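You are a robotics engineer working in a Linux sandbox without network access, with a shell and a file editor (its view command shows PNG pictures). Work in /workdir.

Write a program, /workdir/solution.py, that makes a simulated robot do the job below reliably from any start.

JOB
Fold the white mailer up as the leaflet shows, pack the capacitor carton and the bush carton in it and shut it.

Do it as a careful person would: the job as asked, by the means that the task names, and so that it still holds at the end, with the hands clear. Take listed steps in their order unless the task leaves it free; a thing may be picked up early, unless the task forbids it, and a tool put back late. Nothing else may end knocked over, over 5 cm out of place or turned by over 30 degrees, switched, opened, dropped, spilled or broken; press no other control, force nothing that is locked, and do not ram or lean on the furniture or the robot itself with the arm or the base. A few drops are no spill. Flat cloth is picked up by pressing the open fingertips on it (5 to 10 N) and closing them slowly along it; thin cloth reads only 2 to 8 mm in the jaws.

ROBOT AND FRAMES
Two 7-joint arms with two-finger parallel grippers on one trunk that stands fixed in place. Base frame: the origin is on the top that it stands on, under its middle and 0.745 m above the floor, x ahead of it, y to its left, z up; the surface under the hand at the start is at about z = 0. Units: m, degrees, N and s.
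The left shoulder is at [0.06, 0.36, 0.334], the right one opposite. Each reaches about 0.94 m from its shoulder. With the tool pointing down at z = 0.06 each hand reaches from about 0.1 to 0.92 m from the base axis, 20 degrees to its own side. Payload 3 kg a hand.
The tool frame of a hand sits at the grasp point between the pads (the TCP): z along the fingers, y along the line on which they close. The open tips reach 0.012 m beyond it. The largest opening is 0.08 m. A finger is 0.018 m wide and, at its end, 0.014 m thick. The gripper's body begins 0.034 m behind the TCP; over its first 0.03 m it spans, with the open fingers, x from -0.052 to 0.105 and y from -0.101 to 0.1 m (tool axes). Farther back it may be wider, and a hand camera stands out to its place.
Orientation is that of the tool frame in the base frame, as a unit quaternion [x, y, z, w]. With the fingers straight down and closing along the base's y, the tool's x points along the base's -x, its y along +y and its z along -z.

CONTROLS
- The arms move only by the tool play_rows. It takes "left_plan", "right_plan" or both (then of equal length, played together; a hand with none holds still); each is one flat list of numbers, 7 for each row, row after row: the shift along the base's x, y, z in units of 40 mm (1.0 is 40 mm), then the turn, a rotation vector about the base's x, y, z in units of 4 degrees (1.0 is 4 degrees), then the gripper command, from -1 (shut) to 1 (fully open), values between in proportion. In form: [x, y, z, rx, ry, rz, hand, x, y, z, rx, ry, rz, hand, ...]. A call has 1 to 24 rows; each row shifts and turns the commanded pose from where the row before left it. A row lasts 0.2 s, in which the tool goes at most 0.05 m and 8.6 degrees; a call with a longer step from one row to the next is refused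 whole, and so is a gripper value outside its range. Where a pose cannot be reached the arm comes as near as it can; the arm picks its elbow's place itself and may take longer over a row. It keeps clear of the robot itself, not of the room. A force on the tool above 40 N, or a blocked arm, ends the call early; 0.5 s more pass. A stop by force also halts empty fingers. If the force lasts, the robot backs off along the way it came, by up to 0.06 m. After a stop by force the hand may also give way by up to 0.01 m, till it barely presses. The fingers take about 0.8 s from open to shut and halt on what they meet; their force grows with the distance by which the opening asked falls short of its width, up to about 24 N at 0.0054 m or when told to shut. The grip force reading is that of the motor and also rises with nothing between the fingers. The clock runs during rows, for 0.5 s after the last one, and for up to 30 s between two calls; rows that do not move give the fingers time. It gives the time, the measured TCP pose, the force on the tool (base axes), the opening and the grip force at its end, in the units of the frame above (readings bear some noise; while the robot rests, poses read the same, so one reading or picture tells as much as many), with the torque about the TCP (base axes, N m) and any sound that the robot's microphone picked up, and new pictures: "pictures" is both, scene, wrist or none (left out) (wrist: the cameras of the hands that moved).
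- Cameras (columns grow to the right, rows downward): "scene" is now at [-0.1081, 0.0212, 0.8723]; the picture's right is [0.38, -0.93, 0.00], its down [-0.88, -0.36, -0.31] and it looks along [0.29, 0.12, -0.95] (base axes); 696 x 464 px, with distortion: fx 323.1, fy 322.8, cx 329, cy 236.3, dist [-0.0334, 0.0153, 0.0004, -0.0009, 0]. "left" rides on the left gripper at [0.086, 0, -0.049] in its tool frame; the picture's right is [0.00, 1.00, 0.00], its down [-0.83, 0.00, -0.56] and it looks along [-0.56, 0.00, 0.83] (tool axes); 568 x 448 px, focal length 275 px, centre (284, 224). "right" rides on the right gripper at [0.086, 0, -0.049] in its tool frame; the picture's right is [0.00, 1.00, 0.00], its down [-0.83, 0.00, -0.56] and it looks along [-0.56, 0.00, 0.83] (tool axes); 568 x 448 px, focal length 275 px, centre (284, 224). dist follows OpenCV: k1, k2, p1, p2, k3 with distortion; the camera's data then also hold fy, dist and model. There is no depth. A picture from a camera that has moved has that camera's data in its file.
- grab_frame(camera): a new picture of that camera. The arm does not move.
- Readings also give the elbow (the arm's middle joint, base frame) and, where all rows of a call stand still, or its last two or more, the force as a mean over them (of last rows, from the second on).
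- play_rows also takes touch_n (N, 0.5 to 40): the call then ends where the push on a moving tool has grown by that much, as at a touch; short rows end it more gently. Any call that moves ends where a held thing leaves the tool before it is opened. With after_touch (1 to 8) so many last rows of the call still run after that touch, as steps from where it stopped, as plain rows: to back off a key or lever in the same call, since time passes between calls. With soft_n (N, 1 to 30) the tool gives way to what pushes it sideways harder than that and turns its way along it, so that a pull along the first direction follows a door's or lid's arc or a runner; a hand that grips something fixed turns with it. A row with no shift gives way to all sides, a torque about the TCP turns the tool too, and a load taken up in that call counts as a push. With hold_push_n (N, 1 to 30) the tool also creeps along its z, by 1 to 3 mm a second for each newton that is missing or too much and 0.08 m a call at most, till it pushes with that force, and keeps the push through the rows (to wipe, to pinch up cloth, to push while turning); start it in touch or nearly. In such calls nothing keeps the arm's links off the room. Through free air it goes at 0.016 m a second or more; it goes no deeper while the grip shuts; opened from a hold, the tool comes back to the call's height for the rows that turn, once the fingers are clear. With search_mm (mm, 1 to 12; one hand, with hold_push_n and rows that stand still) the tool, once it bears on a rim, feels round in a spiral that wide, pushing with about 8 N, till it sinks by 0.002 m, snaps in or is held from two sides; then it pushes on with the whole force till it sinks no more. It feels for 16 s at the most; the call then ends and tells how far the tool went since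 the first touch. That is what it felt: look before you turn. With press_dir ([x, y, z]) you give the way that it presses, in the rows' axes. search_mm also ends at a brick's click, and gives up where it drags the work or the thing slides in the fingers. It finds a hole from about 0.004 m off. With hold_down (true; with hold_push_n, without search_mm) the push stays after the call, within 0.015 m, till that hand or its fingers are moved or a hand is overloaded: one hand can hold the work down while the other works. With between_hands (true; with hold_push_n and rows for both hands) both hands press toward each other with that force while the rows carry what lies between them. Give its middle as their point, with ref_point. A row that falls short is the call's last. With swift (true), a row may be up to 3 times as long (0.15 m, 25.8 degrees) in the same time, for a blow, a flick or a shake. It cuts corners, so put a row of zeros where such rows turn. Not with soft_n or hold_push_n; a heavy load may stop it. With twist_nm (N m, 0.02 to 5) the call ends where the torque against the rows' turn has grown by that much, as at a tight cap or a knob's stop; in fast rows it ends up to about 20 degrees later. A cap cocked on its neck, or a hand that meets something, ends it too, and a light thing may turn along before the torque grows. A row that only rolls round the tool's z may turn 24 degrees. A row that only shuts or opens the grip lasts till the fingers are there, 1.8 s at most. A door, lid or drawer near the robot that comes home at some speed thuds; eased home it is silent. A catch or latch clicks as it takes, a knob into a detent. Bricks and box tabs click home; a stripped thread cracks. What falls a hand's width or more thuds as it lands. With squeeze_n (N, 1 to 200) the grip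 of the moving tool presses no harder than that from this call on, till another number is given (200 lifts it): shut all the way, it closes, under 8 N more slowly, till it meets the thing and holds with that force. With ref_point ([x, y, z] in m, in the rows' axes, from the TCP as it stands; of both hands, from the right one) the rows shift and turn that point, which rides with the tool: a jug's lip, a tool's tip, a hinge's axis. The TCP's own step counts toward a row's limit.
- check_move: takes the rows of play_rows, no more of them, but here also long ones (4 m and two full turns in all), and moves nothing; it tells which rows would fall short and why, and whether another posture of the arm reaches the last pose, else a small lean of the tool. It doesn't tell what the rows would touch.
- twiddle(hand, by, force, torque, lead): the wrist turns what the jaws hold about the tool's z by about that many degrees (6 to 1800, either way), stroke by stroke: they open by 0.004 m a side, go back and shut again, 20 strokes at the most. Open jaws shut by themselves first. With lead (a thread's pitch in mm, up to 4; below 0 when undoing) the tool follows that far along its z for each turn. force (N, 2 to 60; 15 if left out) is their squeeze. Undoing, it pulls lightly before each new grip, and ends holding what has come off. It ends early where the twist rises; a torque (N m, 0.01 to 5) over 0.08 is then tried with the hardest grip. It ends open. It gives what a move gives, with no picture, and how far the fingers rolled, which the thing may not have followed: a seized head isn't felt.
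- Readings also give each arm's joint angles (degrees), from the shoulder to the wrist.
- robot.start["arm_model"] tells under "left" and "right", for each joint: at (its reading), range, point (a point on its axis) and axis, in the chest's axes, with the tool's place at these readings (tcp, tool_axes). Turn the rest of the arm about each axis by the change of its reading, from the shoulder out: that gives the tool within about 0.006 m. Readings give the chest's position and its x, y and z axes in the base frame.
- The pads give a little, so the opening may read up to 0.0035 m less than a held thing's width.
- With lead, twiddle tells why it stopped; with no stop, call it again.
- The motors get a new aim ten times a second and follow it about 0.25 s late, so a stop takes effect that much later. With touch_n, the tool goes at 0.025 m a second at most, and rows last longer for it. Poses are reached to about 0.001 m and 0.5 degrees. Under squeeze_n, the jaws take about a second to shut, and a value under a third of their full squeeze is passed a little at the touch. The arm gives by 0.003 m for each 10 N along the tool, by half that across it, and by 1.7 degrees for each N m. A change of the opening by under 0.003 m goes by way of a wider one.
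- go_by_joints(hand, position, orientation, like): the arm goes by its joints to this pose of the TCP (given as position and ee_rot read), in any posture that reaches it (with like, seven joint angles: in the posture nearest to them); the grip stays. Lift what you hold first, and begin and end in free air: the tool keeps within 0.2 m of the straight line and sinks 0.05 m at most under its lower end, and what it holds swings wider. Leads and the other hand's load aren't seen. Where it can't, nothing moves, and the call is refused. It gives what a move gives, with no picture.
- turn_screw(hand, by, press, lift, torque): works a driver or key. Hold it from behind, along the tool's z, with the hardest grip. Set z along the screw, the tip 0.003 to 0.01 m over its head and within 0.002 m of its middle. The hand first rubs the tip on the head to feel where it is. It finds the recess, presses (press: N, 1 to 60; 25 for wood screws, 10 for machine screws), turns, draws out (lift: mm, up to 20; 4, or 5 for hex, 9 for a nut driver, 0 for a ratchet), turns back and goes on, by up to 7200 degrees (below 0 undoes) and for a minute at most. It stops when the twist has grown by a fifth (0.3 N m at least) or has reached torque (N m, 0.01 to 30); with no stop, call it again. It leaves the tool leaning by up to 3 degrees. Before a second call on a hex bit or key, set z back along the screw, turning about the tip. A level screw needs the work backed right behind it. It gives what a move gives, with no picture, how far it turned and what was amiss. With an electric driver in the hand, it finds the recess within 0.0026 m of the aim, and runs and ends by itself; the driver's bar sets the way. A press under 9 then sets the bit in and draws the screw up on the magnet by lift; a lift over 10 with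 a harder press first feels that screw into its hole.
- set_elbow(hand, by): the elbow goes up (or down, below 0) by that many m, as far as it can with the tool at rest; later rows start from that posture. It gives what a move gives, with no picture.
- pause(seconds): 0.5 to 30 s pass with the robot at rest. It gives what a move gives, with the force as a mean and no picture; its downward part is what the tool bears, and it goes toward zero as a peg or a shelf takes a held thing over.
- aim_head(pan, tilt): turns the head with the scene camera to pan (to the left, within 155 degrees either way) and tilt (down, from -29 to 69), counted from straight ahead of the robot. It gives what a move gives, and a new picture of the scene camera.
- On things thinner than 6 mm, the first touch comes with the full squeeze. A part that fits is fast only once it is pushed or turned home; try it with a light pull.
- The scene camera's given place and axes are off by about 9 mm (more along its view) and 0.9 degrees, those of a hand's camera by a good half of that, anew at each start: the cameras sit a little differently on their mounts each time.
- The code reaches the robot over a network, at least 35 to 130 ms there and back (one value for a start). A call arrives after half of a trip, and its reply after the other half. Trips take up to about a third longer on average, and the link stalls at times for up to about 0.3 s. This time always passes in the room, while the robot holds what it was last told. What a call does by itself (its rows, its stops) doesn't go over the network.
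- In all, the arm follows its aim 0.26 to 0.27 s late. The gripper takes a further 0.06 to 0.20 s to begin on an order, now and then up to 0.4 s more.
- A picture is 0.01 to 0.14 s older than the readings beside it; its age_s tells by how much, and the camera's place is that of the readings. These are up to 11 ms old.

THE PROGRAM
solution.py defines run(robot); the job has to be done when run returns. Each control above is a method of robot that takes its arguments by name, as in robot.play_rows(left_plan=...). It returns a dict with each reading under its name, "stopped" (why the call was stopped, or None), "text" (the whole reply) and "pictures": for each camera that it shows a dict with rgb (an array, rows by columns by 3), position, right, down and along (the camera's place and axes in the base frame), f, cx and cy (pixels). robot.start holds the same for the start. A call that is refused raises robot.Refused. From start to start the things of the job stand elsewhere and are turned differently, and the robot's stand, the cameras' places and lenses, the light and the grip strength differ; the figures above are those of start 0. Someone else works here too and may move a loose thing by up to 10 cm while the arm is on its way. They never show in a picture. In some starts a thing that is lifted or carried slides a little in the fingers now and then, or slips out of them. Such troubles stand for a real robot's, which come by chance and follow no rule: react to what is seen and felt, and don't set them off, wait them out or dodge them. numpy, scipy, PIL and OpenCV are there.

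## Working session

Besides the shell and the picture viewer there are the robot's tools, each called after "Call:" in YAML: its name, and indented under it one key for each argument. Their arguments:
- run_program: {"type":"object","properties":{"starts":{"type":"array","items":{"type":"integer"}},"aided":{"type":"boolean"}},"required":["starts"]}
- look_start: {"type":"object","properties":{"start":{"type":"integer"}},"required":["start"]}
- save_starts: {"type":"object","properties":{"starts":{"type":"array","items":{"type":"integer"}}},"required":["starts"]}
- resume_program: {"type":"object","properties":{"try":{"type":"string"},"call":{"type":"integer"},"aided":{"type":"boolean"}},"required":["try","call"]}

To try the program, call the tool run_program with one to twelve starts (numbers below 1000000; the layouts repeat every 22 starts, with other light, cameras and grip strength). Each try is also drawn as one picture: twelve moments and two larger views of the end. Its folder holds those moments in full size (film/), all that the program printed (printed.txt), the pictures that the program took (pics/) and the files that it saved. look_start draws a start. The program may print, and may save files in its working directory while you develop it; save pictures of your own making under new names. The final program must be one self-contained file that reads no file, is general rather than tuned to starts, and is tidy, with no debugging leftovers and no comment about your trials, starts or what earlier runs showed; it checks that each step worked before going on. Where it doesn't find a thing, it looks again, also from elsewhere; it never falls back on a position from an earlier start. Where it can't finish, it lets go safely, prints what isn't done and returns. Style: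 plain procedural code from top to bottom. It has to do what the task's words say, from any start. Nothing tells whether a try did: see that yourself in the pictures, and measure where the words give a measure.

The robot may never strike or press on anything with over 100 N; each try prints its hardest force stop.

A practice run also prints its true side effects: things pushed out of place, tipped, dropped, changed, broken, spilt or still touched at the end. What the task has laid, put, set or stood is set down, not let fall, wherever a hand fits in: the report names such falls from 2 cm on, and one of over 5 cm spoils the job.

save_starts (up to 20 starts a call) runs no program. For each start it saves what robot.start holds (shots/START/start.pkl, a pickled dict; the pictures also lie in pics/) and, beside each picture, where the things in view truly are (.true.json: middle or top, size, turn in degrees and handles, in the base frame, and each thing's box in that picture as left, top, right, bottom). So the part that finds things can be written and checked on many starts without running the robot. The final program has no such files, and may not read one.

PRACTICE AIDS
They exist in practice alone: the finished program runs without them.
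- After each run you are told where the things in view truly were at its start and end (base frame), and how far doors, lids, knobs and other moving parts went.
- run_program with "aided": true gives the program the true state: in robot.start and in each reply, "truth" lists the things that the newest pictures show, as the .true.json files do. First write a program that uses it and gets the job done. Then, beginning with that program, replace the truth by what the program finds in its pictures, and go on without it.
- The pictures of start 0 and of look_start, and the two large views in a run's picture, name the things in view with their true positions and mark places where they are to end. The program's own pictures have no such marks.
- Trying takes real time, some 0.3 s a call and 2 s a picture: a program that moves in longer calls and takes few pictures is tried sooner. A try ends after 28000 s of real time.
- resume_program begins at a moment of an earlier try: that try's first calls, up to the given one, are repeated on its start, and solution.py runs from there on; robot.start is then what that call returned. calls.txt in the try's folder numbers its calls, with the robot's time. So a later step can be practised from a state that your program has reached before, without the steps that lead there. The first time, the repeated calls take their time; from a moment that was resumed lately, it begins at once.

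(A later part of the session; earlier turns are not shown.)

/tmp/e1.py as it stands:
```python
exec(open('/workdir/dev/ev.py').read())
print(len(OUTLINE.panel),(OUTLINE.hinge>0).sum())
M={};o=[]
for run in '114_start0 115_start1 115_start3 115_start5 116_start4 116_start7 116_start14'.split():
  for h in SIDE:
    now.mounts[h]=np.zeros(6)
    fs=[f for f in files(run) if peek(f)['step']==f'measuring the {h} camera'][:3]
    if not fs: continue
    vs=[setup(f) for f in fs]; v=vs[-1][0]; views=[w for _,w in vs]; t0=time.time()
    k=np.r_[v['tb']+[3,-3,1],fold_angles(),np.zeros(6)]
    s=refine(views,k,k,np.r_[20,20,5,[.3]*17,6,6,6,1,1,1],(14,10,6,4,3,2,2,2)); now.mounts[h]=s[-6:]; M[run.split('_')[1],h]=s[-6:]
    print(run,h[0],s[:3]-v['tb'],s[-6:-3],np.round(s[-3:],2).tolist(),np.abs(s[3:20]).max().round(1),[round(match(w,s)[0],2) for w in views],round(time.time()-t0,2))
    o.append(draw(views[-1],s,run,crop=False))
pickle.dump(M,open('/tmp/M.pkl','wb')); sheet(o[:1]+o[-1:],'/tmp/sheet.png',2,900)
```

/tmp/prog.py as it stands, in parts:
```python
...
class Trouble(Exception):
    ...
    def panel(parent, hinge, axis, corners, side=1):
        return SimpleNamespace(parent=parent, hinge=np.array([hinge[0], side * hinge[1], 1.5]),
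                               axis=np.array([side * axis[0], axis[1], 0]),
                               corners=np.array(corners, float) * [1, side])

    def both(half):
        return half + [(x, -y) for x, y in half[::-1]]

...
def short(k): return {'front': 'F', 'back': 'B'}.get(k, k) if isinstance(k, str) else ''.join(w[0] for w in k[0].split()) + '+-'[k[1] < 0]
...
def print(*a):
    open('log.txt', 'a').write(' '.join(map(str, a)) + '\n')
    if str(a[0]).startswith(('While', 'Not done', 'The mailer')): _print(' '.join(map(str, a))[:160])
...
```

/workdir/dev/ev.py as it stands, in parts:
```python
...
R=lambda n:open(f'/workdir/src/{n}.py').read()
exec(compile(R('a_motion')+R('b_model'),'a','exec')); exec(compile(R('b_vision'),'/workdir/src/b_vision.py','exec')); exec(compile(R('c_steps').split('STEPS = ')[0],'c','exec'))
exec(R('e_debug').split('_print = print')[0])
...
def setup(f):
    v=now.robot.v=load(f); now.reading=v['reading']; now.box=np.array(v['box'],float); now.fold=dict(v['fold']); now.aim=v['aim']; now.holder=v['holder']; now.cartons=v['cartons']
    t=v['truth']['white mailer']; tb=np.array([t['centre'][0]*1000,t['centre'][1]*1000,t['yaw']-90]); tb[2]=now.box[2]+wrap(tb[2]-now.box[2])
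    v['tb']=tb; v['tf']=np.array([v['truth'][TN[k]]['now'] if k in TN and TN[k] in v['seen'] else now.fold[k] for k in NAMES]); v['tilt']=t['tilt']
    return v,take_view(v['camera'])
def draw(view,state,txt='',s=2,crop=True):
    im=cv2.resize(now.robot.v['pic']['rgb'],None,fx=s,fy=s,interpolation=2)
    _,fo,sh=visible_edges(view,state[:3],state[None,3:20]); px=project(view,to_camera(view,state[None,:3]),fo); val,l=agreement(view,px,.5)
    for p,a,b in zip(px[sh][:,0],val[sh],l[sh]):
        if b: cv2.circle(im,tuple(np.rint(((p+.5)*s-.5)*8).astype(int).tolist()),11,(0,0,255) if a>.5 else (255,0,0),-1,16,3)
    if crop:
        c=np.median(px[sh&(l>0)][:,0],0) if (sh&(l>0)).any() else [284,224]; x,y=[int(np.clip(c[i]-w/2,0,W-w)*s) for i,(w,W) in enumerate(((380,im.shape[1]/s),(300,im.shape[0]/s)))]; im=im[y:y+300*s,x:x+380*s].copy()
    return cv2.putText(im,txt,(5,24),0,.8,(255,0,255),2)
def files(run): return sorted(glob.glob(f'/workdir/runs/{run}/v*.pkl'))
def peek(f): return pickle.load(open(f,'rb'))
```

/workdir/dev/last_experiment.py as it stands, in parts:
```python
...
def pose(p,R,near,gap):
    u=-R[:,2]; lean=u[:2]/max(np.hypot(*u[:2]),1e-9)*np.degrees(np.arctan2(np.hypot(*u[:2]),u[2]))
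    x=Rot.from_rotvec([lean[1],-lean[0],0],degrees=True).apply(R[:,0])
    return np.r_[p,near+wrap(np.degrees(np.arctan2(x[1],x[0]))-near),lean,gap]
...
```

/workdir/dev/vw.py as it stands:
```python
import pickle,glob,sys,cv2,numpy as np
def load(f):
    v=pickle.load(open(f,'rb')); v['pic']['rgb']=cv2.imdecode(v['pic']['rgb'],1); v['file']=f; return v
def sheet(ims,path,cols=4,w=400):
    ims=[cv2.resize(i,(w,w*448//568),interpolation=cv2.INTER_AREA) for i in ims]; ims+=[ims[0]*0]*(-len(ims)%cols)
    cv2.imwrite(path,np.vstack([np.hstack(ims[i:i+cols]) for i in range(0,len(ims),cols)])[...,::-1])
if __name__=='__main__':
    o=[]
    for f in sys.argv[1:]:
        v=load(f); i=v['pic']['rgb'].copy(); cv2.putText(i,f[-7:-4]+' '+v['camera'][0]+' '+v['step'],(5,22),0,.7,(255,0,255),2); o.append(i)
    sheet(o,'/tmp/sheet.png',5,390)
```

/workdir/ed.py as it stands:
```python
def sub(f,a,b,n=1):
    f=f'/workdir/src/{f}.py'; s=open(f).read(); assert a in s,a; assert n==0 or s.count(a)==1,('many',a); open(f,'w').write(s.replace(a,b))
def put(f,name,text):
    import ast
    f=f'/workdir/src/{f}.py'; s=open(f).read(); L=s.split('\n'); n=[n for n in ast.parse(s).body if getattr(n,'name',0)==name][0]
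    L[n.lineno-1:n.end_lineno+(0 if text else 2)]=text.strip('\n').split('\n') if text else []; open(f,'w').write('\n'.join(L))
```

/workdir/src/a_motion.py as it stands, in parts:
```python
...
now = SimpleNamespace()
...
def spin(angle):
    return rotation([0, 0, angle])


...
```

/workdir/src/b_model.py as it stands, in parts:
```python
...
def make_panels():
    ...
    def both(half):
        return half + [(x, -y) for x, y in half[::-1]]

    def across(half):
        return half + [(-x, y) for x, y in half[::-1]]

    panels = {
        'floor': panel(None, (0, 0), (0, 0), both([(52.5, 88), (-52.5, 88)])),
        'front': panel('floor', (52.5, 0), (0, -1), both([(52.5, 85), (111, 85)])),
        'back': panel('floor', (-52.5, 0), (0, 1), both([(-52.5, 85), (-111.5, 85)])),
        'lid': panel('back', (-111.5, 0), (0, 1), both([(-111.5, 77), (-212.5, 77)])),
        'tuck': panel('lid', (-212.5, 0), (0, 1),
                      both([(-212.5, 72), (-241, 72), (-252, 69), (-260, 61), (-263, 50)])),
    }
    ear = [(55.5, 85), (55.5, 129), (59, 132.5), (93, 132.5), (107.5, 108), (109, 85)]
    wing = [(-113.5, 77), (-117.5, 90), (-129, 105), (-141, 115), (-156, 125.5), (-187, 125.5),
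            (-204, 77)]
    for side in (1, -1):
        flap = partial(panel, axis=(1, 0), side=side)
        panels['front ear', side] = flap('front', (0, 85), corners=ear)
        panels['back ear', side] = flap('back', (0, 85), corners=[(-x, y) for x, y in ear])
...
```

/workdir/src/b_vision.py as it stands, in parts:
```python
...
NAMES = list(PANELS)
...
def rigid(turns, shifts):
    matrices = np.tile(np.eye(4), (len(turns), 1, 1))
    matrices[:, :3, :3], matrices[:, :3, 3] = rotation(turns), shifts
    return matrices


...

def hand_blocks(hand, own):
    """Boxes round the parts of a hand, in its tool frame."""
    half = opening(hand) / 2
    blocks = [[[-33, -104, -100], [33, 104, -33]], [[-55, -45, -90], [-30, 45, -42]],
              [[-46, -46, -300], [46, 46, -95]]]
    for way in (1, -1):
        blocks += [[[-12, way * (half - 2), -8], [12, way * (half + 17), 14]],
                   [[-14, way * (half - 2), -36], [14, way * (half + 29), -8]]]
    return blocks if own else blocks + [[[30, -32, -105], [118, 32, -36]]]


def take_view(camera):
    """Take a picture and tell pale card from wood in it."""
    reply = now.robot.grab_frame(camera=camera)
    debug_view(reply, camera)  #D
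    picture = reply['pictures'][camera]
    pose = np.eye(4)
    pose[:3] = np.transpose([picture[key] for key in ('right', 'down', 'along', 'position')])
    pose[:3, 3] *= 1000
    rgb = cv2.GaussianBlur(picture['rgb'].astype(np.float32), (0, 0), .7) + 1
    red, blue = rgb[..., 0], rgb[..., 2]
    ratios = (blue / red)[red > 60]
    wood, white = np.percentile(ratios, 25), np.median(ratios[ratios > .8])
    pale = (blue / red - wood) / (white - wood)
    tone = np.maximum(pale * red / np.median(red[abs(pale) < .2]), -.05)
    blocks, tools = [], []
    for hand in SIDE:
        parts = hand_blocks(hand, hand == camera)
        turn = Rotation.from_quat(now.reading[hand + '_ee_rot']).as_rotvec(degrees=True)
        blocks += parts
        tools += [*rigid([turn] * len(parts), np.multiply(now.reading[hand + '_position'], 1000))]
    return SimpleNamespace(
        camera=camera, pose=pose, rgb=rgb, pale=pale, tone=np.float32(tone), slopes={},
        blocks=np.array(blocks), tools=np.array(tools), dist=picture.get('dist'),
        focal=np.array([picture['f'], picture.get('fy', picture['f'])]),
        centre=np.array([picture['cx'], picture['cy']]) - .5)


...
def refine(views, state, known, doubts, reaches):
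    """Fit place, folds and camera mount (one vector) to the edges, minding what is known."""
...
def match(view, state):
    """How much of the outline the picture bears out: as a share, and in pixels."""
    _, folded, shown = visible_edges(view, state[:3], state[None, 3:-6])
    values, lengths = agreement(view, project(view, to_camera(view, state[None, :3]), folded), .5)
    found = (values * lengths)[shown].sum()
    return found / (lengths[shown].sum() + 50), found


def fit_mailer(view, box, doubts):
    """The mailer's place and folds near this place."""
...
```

```bash
cd /workdir && cat > /tmp/p.py <<'E'
from ed import *
sub('b_model',"(-252, 69), (-260, 61), (-263, 50)","(-252, 70), (-261, 62), (-263.5, 50)")
sub('b_model',"""panel('floor', (52.5, 0), (0, -1), both([(52.5, 85), (111, 85)])),""","""panel('floor', (52.5, 0), (0, -1),
                       both([(52.5, 85), (111, 85), (111, 11), (102, 6)])),""")
sub('b_vision',"    blocks, tools = [], []\n","    blocks, tools = list(POST), [np.eye(4)] * len(POST)\n")
sub('b_vision',"def hand_blocks(","POST = [[[-46, -46, 0], [46, 46, 40]], [[-28, -28, 0], [28, 28, 700]]]\n\n\ndef hand_blocks(")
E
PYTHONPATH=. python3 /tmp/p.py; sed -i 's/6,6,6,1,1,1/5,5,10,1,1,1/' /tmp/e1.py; python3 /tmp/e1.py >/dev/null
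cat > /tmp/e3.py <<'E'
exec(open('/workdir/dev/ev.py').read())
M=pickle.load(open('/tmp/M.pkl','rb'))
def one(f):
    p=peek(f); st=f.split('/')[-2].split('_')[1]
    if isinstance(p['tag'],str) or (st,p['camera']) not in M or 'measuring' in p['step']: return
    v,w=setup(f); now.mounts[v['camera']]=M[st,v['camera']]; ex=v['tag'] or {}
    for sd in (1,-1):
        if ex.get(('outer',sd))==40: now.fold.update({('outer',sd):43,('top',sd):1,('inner',sd):30})
    d=np.array([15 if k in ex else 6 if now.fold[k]>4 else .5 for k in NAMES]); t0=time.time()
    s=fit_mailer(w,now.box,d); t=time.time()-t0; e=s[:3]-v['tb']; fe=s[3:20]-v['tf']; m=match(w,s)
    txt=f"{f[14:-4].replace('_start','.').replace('/v0','.')} {v['camera'][0]} {v['step'][:4]}{v['step'][-9:]} e{e} p{v['box']-v['tb']} m{m[0]:.2f} {m[1]:.0f} "+' '.join(f'{short(k)}={a:.0f}/{b:.0f}' for k,a,b in zip(NAMES,s[3:20],v['tf']) if abs(a-b)>6)
    bad=np.abs(e[:2]).max()>2.2 or abs(e[2])>1.3 or np.abs(fe).max()>8 or m[0]<.5
    return txt.replace('  ',' '),bad,e,t,m,draw(w,s,txt[:12]) if bad else None
from multiprocessing import Pool
fs=[f for r in sys.argv[1:] for f in files(r)]
r=[x for x in Pool(2).map(one,fs) if x]
for x in r:
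    if x[1]: print(x[0])
print(len(r),'sd',np.std([x[2] for x in r],0),'med',np.median(np.abs([x[2] for x in r]),0),'t',np.mean([x[3] for x in r]),'m',np.percentile([x[4][0]*100 for x in r],[0,5,25,50]))
o=[x[5] for x in r if x[1]]
if o: sheet(o[:12],'/tmp/sheet.png',4,490)
E
python3 /tmp/e3.py 114_start0 '115_start[135]' '116*' '12[23]*'
```

```text
114.0.22 l raisront wall e[ 0.  2.3 -0.3] p[0. 0. 0.] m0.84 952 
115.1.22 l raisback wall e[-53.7 12.1 19.4] p[-58. 21. 19.] m-0.12 -154 B=18/57 tuck=0/25
115.3.28 l raisback wall e[-0.9 1. -0.4] p[0. 3. 2.] m0.45 642 tuck=0/24
115.3.29 l raisback wall e[-0.9 1.1 -0.4] p[0. 0. 0.] m0.45 650 B=12/78
115.5.16 l placthe blank e[-2.5 -1.1 -0.4] p[0. 0. 0.] m0.77 619 
115.5.17 l placthe blank e[ -8.5 -13.8  5.8] p[ -7.2 -36.  -1. ] m0.08 126 
115.5.18 l placthe blank e[-2.8 -0.8 -0.3] p[0. 0. 0.] m0.78 668 
115.5.28 l creaback wall e[-2.3 0.4 -0.8] p[ 1. 17. 0.] m0.78 925 B=7/14
115.5.29 l raisback wall e[-2.2 0.9 -0.7] p[0. 0. 0.] m0.84 1066 
115.5.30 l raisback wall e[-26.4  2.8  7.7] p[-43. 12. 11.] m-0.01 -18 B=0/41
116.14.17 l raisront wall e[ 2.3 -0.9 0.1] p[1. 0. 0.] m0.82 908 
116.4.18 l placthe blank e[-0.8 -2.9 0.2] p[0. 0. 0.] m0.89 943 
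116.4.20 l placthe blank e[16.3 11.3 -5.3] p[ 6. 25. -17.] m0.05 79 
116.4.21 l placthe blank e[ 0.6 2.2 -0.1] p[0. 0. 0.] m0.90 953 
116.7.11 l placthe blank e[ 3.6 14.2 -0.2] p[-1. 42. 0.] m0.18 293 
116.7.18 l raisront wall e[ 0.  2.2 -0.2] p[0. 0. 0.] m0.80 1051 
116.7.27 l foldleft ears e[-0.3 2.6 0.5] p[0. 1. 0.] m0.70 945 
116.7.29 r raisleft wall e[-0.2 -2.2 -0.1] p[-1. 1. 2.] m0.71 1083 
116.7.31 l raisleft wall e[-0.2 0.5 0. ] p[0. 0. 0.] m0.62 730 t+=4/32 i+=30/7
116.7.33 l rollt wall in e[-0.3 1.5 -0.1] p[0. 0. 0.] m0.46 650 fe+=91/82 o+=50/90 t+=95/78 i+=121/64
122.14.01 r foldleft ears e[ 28.8 59.9 -20.6] p[ 48. 73. -29.] m-0.06 -83 F=83/67 B=54/72 fe+=80/1
122.14.03 r foldleft ears e[-0.3 -0.7 0.1] p[ 4. -1. 0.] m0.77 1165 be+=75/0
122.14.07 l raisleft wall e[ 0.3 -2.  0.5] p[ 0. -1. 0.] m0.62 607 t+=2/32
122.14.08 l rollt wall in e[ 0.4 -2.9 0.2] p[-1. 1. 0.] m0.69 710 t+=21/32 i+=18/30
122.14.09 l rollt wall in e[ 0.1 -0.2 -0.6] p[0. 0. 0.] m0.59 666 fe+=105/89 i+=106/98
122.14.14 r raisight wall e[-1.5 -0.1 0.1] p[-2. -1. 0.] m0.53 416 t-=6/32 i-=33/8
122.14.16 l rollt wall in e[-0.3 -0.1 0. ] p[ -3. -10. -1.] m0.60 1064 i+=106/93 o-=57/43 i-=19/72
122.14.17 r rollt wall in e[-0.6 -0.7 0.3] p[0. 0. 0.] m0.47 606 o-=50/43
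123.14.01 r foldleft ears e[ 28.8 59.9 -20.6] p[ 48. 73. -29.] m-0.06 -83 F=83/67 B=54/72 fe+=80/1
123.14.03 r foldleft ears e[-0.2 -0.7 0.4] p[2. 0. 0.] m0.77 1167 be+=75/0
123.14.07 l raisleft wall e[ 0.7 -2.2 0.4] p[0. 0. 0.] m0.63 537 t+=4/32
123.14.08 l rollt wall in e[ 0.1 -1.2 0.1] p[ 0. -1. 0.] m0.70 724 t+=20/32 i+=20/33
123.14.09 l rollt wall in e[ 0.6 -0.5 -0.7] p[-1. 1. 0.] m0.58 661 fe+=105/89 i+=106/99
123.14.14 r raisight wall e[-4.1 6. -0.2] p[-1. 1. 0.] m0.51 361 t-=6/32
123.14.15 r rollt wall in e[-4.7 6.9 -0.2] p[-1. 1. 0.] m0.48 347 
123.14.16 r rollt wall in e[-1. -0.1 0.3] p[ 2. -2. 0.] m0.44 448 i-=107/96
123.14.18 r packor carton e[-1.  0.2 0.2] p[-2. 1. 0.] m0.55 741 t-=97/83 i-=110/96
123.14.23 r packsh carton e[-0.6 0.6 0.2] p[0. 0. 0.] m0.61 793 be+=77/89 t+=86/80 be-=77/89 t-=97/83 i-=110/96
123.14.28 l foldight wing e[ 0.4 -0.8 0.2] p[0. 0. 0.] m0.65 920 t-=76/83 i-=88/96
123.14.29 r foldight wing e[-2.1 1.2 -0.5] p[-1. 1. 0.] m0.53 560 o-=99/90
123.14.30 r foldight wing e[-1.  2.1 -0.4] p[1. 1. 0.] m0.49 588 o-=97/90 t-=89/83
123.14.32 l foldleft wing e[-0.1 -0.4 -0.9] p[-1. -2. 0.] m0.60 642 fe+=106/89
123.14.33 l foldleft wing e[-0.1 -0.4 -0.7] p[ 1. 2. -1.] m0.55 624 fe+=105/89
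123.14.34 l foldtuck flap e[-2.8 -1.8 -0.1] p[ 0. -2. 1.] m0.45 575 fe+=96/89 o+=96/90 t-=75/82 i-=88/97
123.14.35 l foldtuck flap e[-0.5 -0.9 -0.3] p[0. 0. 0.] m0.53 912 fe+=103/89 i-=89/97
123.14.36 l foldtuck flap e[-0.5 -0.9 -0.4] p[ 5. -1. 1.] m0.27 424 B=96/87 lid=1/30 tuck=30/64
123.14.38 r shutg the lid e[ 51.2 -25.8  1.6] p[ 64. -26. 13.] m0.17 255 F=73/83 B=75/87 tuck=78/64 be+=78/89 w+=108/99
150 sd [7.5 7.6 3. ] med [0.6 1.  0.2] t 0.07699806849161783 m [-12.   22.1  62.   75.1]
```

```bash
cd /workdir && cat > /tmp/e4.py <<'E'
exec(open('/workdir/dev/ev.py').read())
M=pickle.load(open('/tmp/M.pkl','rb'))
for run in ('116_start4','115_start5'):
  for f in files(run):
    p=peek(f); st=run.split('_')[1]
    if isinstance(p['tag'],str) or p['camera']!='left' or p['fold']['back']>3: continue
    v,w=setup(f); m=now.mounts['left']=M[st,'left']
    k=np.r_[v['tb'],v['tf'],m]
    s=refine([w],k,k,np.r_[.001,.001,3,[.05 if a<3 else 5 for a in v['tf']],9,9,9,1,1,1],(6,4,3,2,2,2))
    a=w.pose@rigid(m[None,3:],m[None,:3])[0]; b=w.pose@rigid(s[None,-3:],s[None,-6:-3])[0]; d=b@np.linalg.inv(a)
    tool=rigid([Rotation.from_quat(v['reading']['left_ee_rot']).as_rotvec(degrees=True)],np.multiply(v['reading']['left_position'],1000))[0]
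    print(f[-6:-4],np.round(v['aim']['left'][:6]).astype(int),'tilt',np.round(Rotation.from_matrix(d[:3,:3]).as_rotvec(degrees=True)[:2],2).tolist(),'tcp',(d@tool[:,3]-tool[:,3])[:3],'cam in tool',(np.linalg.inv(tool)@w.pose)[:3,3])
E
python3 /tmp/e4.py
```

```text
14 [232 -86 170  90   0   0] tilt [0.2, 0.18] tcp [ 0.3 -0.5 -0.1] cam in tool [ 86.   -0.4 -49.6]
15 [232 -86 171   0   0   0] tilt [-0.02, 0.28] tcp [ 0.2  0.5 -1. ] cam in tool [ 85.7  -0.1 -49.6]
16 [212  34 171  20   0   0] tilt [-0.01, 0.24] tcp [ 0.5 -0.8 -0.4] cam in tool [ 85.8   0.  -49.7]
17 [212 -56 130  45   0   0] tilt [0.19, 0.11] tcp [ 0.2 -0.1  0.4] cam in tool [ 85.5   0.  -49.8]
18 [ 134 -175   95  -89   -1   35] tilt [0.31, -0.31] tcp [0.1 2.3 0.9] cam in tool [ 86.1   0.4 -49.5]
19 [211 -56 130  45   0   0] tilt [0.17, 0.06] tcp [-0.2 -0.4  0.4] cam in tool [ 86.   -0.1 -49.9]
20 [212 -55 130  45   0   0] tilt [0.17, -0.03] tcp [-1.1 -1.1  0.3] cam in tool [ 85.7   0.3 -49.9]
21 [159 -29  95  68 -13 -33] tilt [-0.25, 0.06] tcp [-0.5 -1.8  0.6] cam in tool [ 86.   -0.6 -49.9]
22 [272 -82 130  45   0   0] tilt [0.16, -0.14] tcp [-0.6 -0.5  1. ] cam in tool [ 85.6  -0.  -49.5]
26 [271 -82 130  45   0   0] tilt [0.2, -0.12] tcp [-0.7 -0.8  0.8] cam in tool [ 85.8  -0.1 -49.9]
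27 [255  46 229  75   0   0] tilt [0.2, -0.1] tcp [-0.5 -2.6  0.1] cam in tool [ 85.7  -0.3 -50.1]
28 [326 -62 109   0   0   8] tilt [-0.05, -0.04] tcp [-0.9  0.1  0.5] cam in tool [ 85.3   0.  -49.8]
29 [326 -62 111   0   0   8] tilt [-0.14, -0.04] tcp [-1.4  0.3  0.1] cam in tool [ 85.9   0.2 -49.3]
30 [326 -62 110   0   0   8] tilt [-0.12, 0.1] tcp [-0.9  0.7 -0.3] cam in tool [ 85.7   0.5 -49.5]
12 [269 -24 170  90   0   0] tilt [-0.12, -0.02] tcp [ 0.  -0.5 -0.2] cam in tool [ 86.4  -0.7 -50.1]
13 [269 -24 170   0   0   0] tilt [0.31, 0.04] tcp [-0.7 -1.4 -1.5] cam in tool [ 85.6   0.1 -50.9]
14 [249  96 170  20   0   0] tilt [-0.03, 0.19] tcp [ 0.9 -1.9 -1.1] cam in tool [ 85.8  -0.2 -50.1]
15 [249   6 130  45   0   0] tilt [0.06, 0.17] tcp [ 0.6 -1.2 -0.5] cam in tool [ 85.9  -0.6 -50.2]
16 [ 87   8  95 159  33 -13] tilt [0.54, 0.33] tcp [ 2.8 -0.3  0.3] cam in tool [ 87.    0.1 -49.6]
17 [251 -38 130  45   0   0] tilt [-0.12, -0.35] tcp [-0.6 -0.3 -0.6] cam in tool [ 86.1  -0.7 -49.9]
18 [ 94  -1  96 160  33 -12] tilt [0.61, 0.03] tcp [ 2.9 -0.3 -1.3] cam in tool [ 87.    0.3 -49.6]
19 [272 -82 130  45   0   0] tilt [-0.22, 0.35] tcp [ 1.6  0.  -1.5] cam in tool [ 85.9  -0.3 -50.2]
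23 [275 -81 131  45   0   0] tilt [-0.1, 0.2] tcp [ 1.2  0.2 -0.8] cam in tool [ 86.   -0.5 -49.7]
24 [254  45 230  75   0   0] tilt [-0.26, 0.1] tcp [ 1.8  0.1 -1.7] cam in tool [ 85.9  -0.2 -50.4]
25 [330 -61 110   0   0   8] tilt [0.16, 0.33] tcp [ 0.4 -1.2 -0.5] cam in tool [ 85.5  -0.3 -50.1]
26 [330 -61 110   0   0   8] tilt [0.29, 0.27] tcp [ 0.4 -2.2 -0.5] cam in tool [ 85.6  -0.2 -49.9]
27 [330 -61 110   0   0   8] tilt [0.19, 0.46] tcp [ 0.5 -2.1 -1.1] cam in tool [ 85.5  -0.  -50.1]
```

```bash
cd /workdir && for r in 115_start5 116_start4 116_start7 116_start14; do echo == $r; grep -h -E "slot|While placing" runs/$r/log.txt | cut -c1-110; done; grep -il "sag\|backlash\|play" NOTES* notes* 2>/dev/null
```

```text
== 115_start5
   slot (1, 1) 7 7
  slot l -0,88,6 F -0,0,6 w31  @169,-25,69 t0 J 68,23,7,145,40,41,17 
While placing the blank: stopped in row 4 (left hand): the force on the tool passed its limit at 40 N (the rea
   slot (1, 1) 7 7
  slot l -0,88,6 F 0,-0,4 w31  @178,-32,70 t0 J 69,24,6,143,40,42,18 
== 116_start4
   slot (1, 1) 6 14 [132. -86. 181.]
   slot None 0 14 [132. -86. 181.]
   slot (-1, -1) 12 12 [ 126. -111.  158.]
  slot l -0,-87,6 F 1,-1,5 w31  @126,-112,158 t0 J 80,30,2,130,-22,54,-11 
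== 116_start7
   slot (1, -1) 5 5 [ 199. -273.  -10.]
  slot l -0,74,6 F -0,0,3 w31  @198,-274,-10 t0 J 48,45,16,130,-32,-24,-191 
   slot (1, 1) 2 2 [ 200. -154.  -10.]
  slot l -0,88,6 F -1,0,3 w31  @200,-154,-10 t0 J 77,36,-2,118,-15,59,-13 
== 116_start14
   slot (1, 1) 6 6 [ 283. -330.   -7.]
  slot l -0,88,6 F -0,0,3 w31  @283,-330,-7 t0 J 61,69,22,57,-32,92,-12 
```

```bash
cd /workdir && cat > /tmp/e4.py <<'E'
exec(open('/workdir/dev/ev.py').read())
M=pickle.load(open('/tmp/M.pkl','rb'))
import collections
G=collections.defaultdict(list)
for run in '114_start0 115_start1 115_start3 115_start5 116_start4 116_start7 116_start14'.split():
  for f in files(run):
    p=peek(f); st=run.split('_')[1]
    if isinstance(p['tag'],str) or p['camera']!='left' or p['fold']['back']>3: continue
    v,w=setup(f); m=now.mounts['left']=M[st,'left']
    k=np.r_[v['tb'],v['tf'],m]
    s=refine([w],k,k,np.r_[.001,.001,3,[.05 if a<3 else 5 for a in v['tf']],9,9,9,1,1,1],(6,4,3,2,2,2))
    s2=refine([w],k,k,np.r_[9,9,3,[.05 if a<3 else 5 for a in v['tf']],[.001]*6],(6,4,3,2,2,2))
    a=w.pose@rigid(m[None,3:],m[None,:3])[0]; b=w.pose@rigid(s[None,-3:],s[None,-6:-3])[0]; d=b@np.linalg.inv(a)
    tool=rigid([Rotation.from_quat(v['reading']['left_ee_rot']).as_rotvec(degrees=True)],np.multiply(v['reading']['left_position'],1000))[0]
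    A=v['aim']['left']; T=spin(-A[3]); key=int(round(A[2]/5)*5) if abs(A[2]-170)>5 else (170,int(round(A[3]/10)*10))
    G[key].append(np.r_[10*(T@Rotation.from_matrix(d[:3,:3]).as_rotvec(degrees=True))[:2],T@(d@tool[:,3]-tool[:,3])[:3],T[:2,:2]@(s2[:2]-v['tb'][:2])])
for k,x in G.items(): print(k,len(x),'mean',np.mean(x,0),'sd',np.std(x,0))
print(np.array(G[95])[:,[2,4,5]].T)
E
python3 /tmp/e4.py
```

```text
(170, 90) 7 mean [ 0.5 -1.  -0.7  0.4 -0.2  0.3 -0.6] sd [0.9 1.2 0.4 0.4 0.3 0.4 0.3]
(170, 0) 7 mean [ 0.9  0.8 -0.6 -0.2 -0.7  0.5  0. ] sd [1.5 0.9 0.4 0.9 0.4 0.3 0.4]
(170, 20) 7 mean [ 0.8  0.7 -0.6 -1.3 -0.4  0.6  0.9] sd [0.4 0.9 0.5 0.7 0.3 0.3 0.6]
130 28 mean [ 1.  -0.2 -0.7 -0.5 -0.   0.6  0.2] sd [1.3 1.5 0.6 0.7 0.5 0.5 0.6]
95 10 mean [ 0.4  1.9 -1.6 -0.3  0.4  2.   0.3] sd [2.8 2.9 0.8 0.5 0.6 0.4 0.8]
230 7 mean [ 0.4 -0.8 -1.8 -0.8 -0.4  1.3  0.7] sd [1.  1.6 1.  0.6 0.6 0.7 0.5]
110 18 mean [ 0.7  1.9 -0.7 -0.3 -0.4  1.   0. ] sd [1.4 1.3 0.7 0.9 0.4 0.7 0.7]
[[-1.3 -1.7 -1.4 -2.7 -2.8 -2.3 -1.8 -0.2 -0.8 -1.3]
 [ 0.5  0.7  0.6  0.3 -1.3  0.9  0.6  0.6  0.3  0.5]
 [ 2.   2.3  2.   1.9  2.1  2.8  2.3  1.3  1.5  1.9]]
```

```bash
cd /workdir && cat > /tmp/e5.py <<'E'
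exec(open('/workdir/dev/ev.py').read())
M=pickle.load(open('/tmp/M.pkl','rb')); o=[]
for a in sys.argv[1:]:
    r,st,n=a.split('.'); v,w=setup(f'/workdir/runs/{r}_start{st}/v0{n}.pkl'); m=now.mounts[v['camera']]=M.get(('start'+st,v['camera']),v['mounts'][v['camera']])
    k=np.r_[v['tb'],v['tf'],m]; s=refine([w],k,k,np.r_[1,1,.3,[.01]*17,[.001]*6],(3,2,2)); o.append(draw(w,s,a+str(s[:3]-k[:3]),s=3))
sheet(o,'/tmp/sheet.png',3,660)
E
python3 /tmp/e5.py 123.14.14 123.14.16 123.14.23 123.14.09 123.14.34 123.14.35
```

```text
(no output)
```

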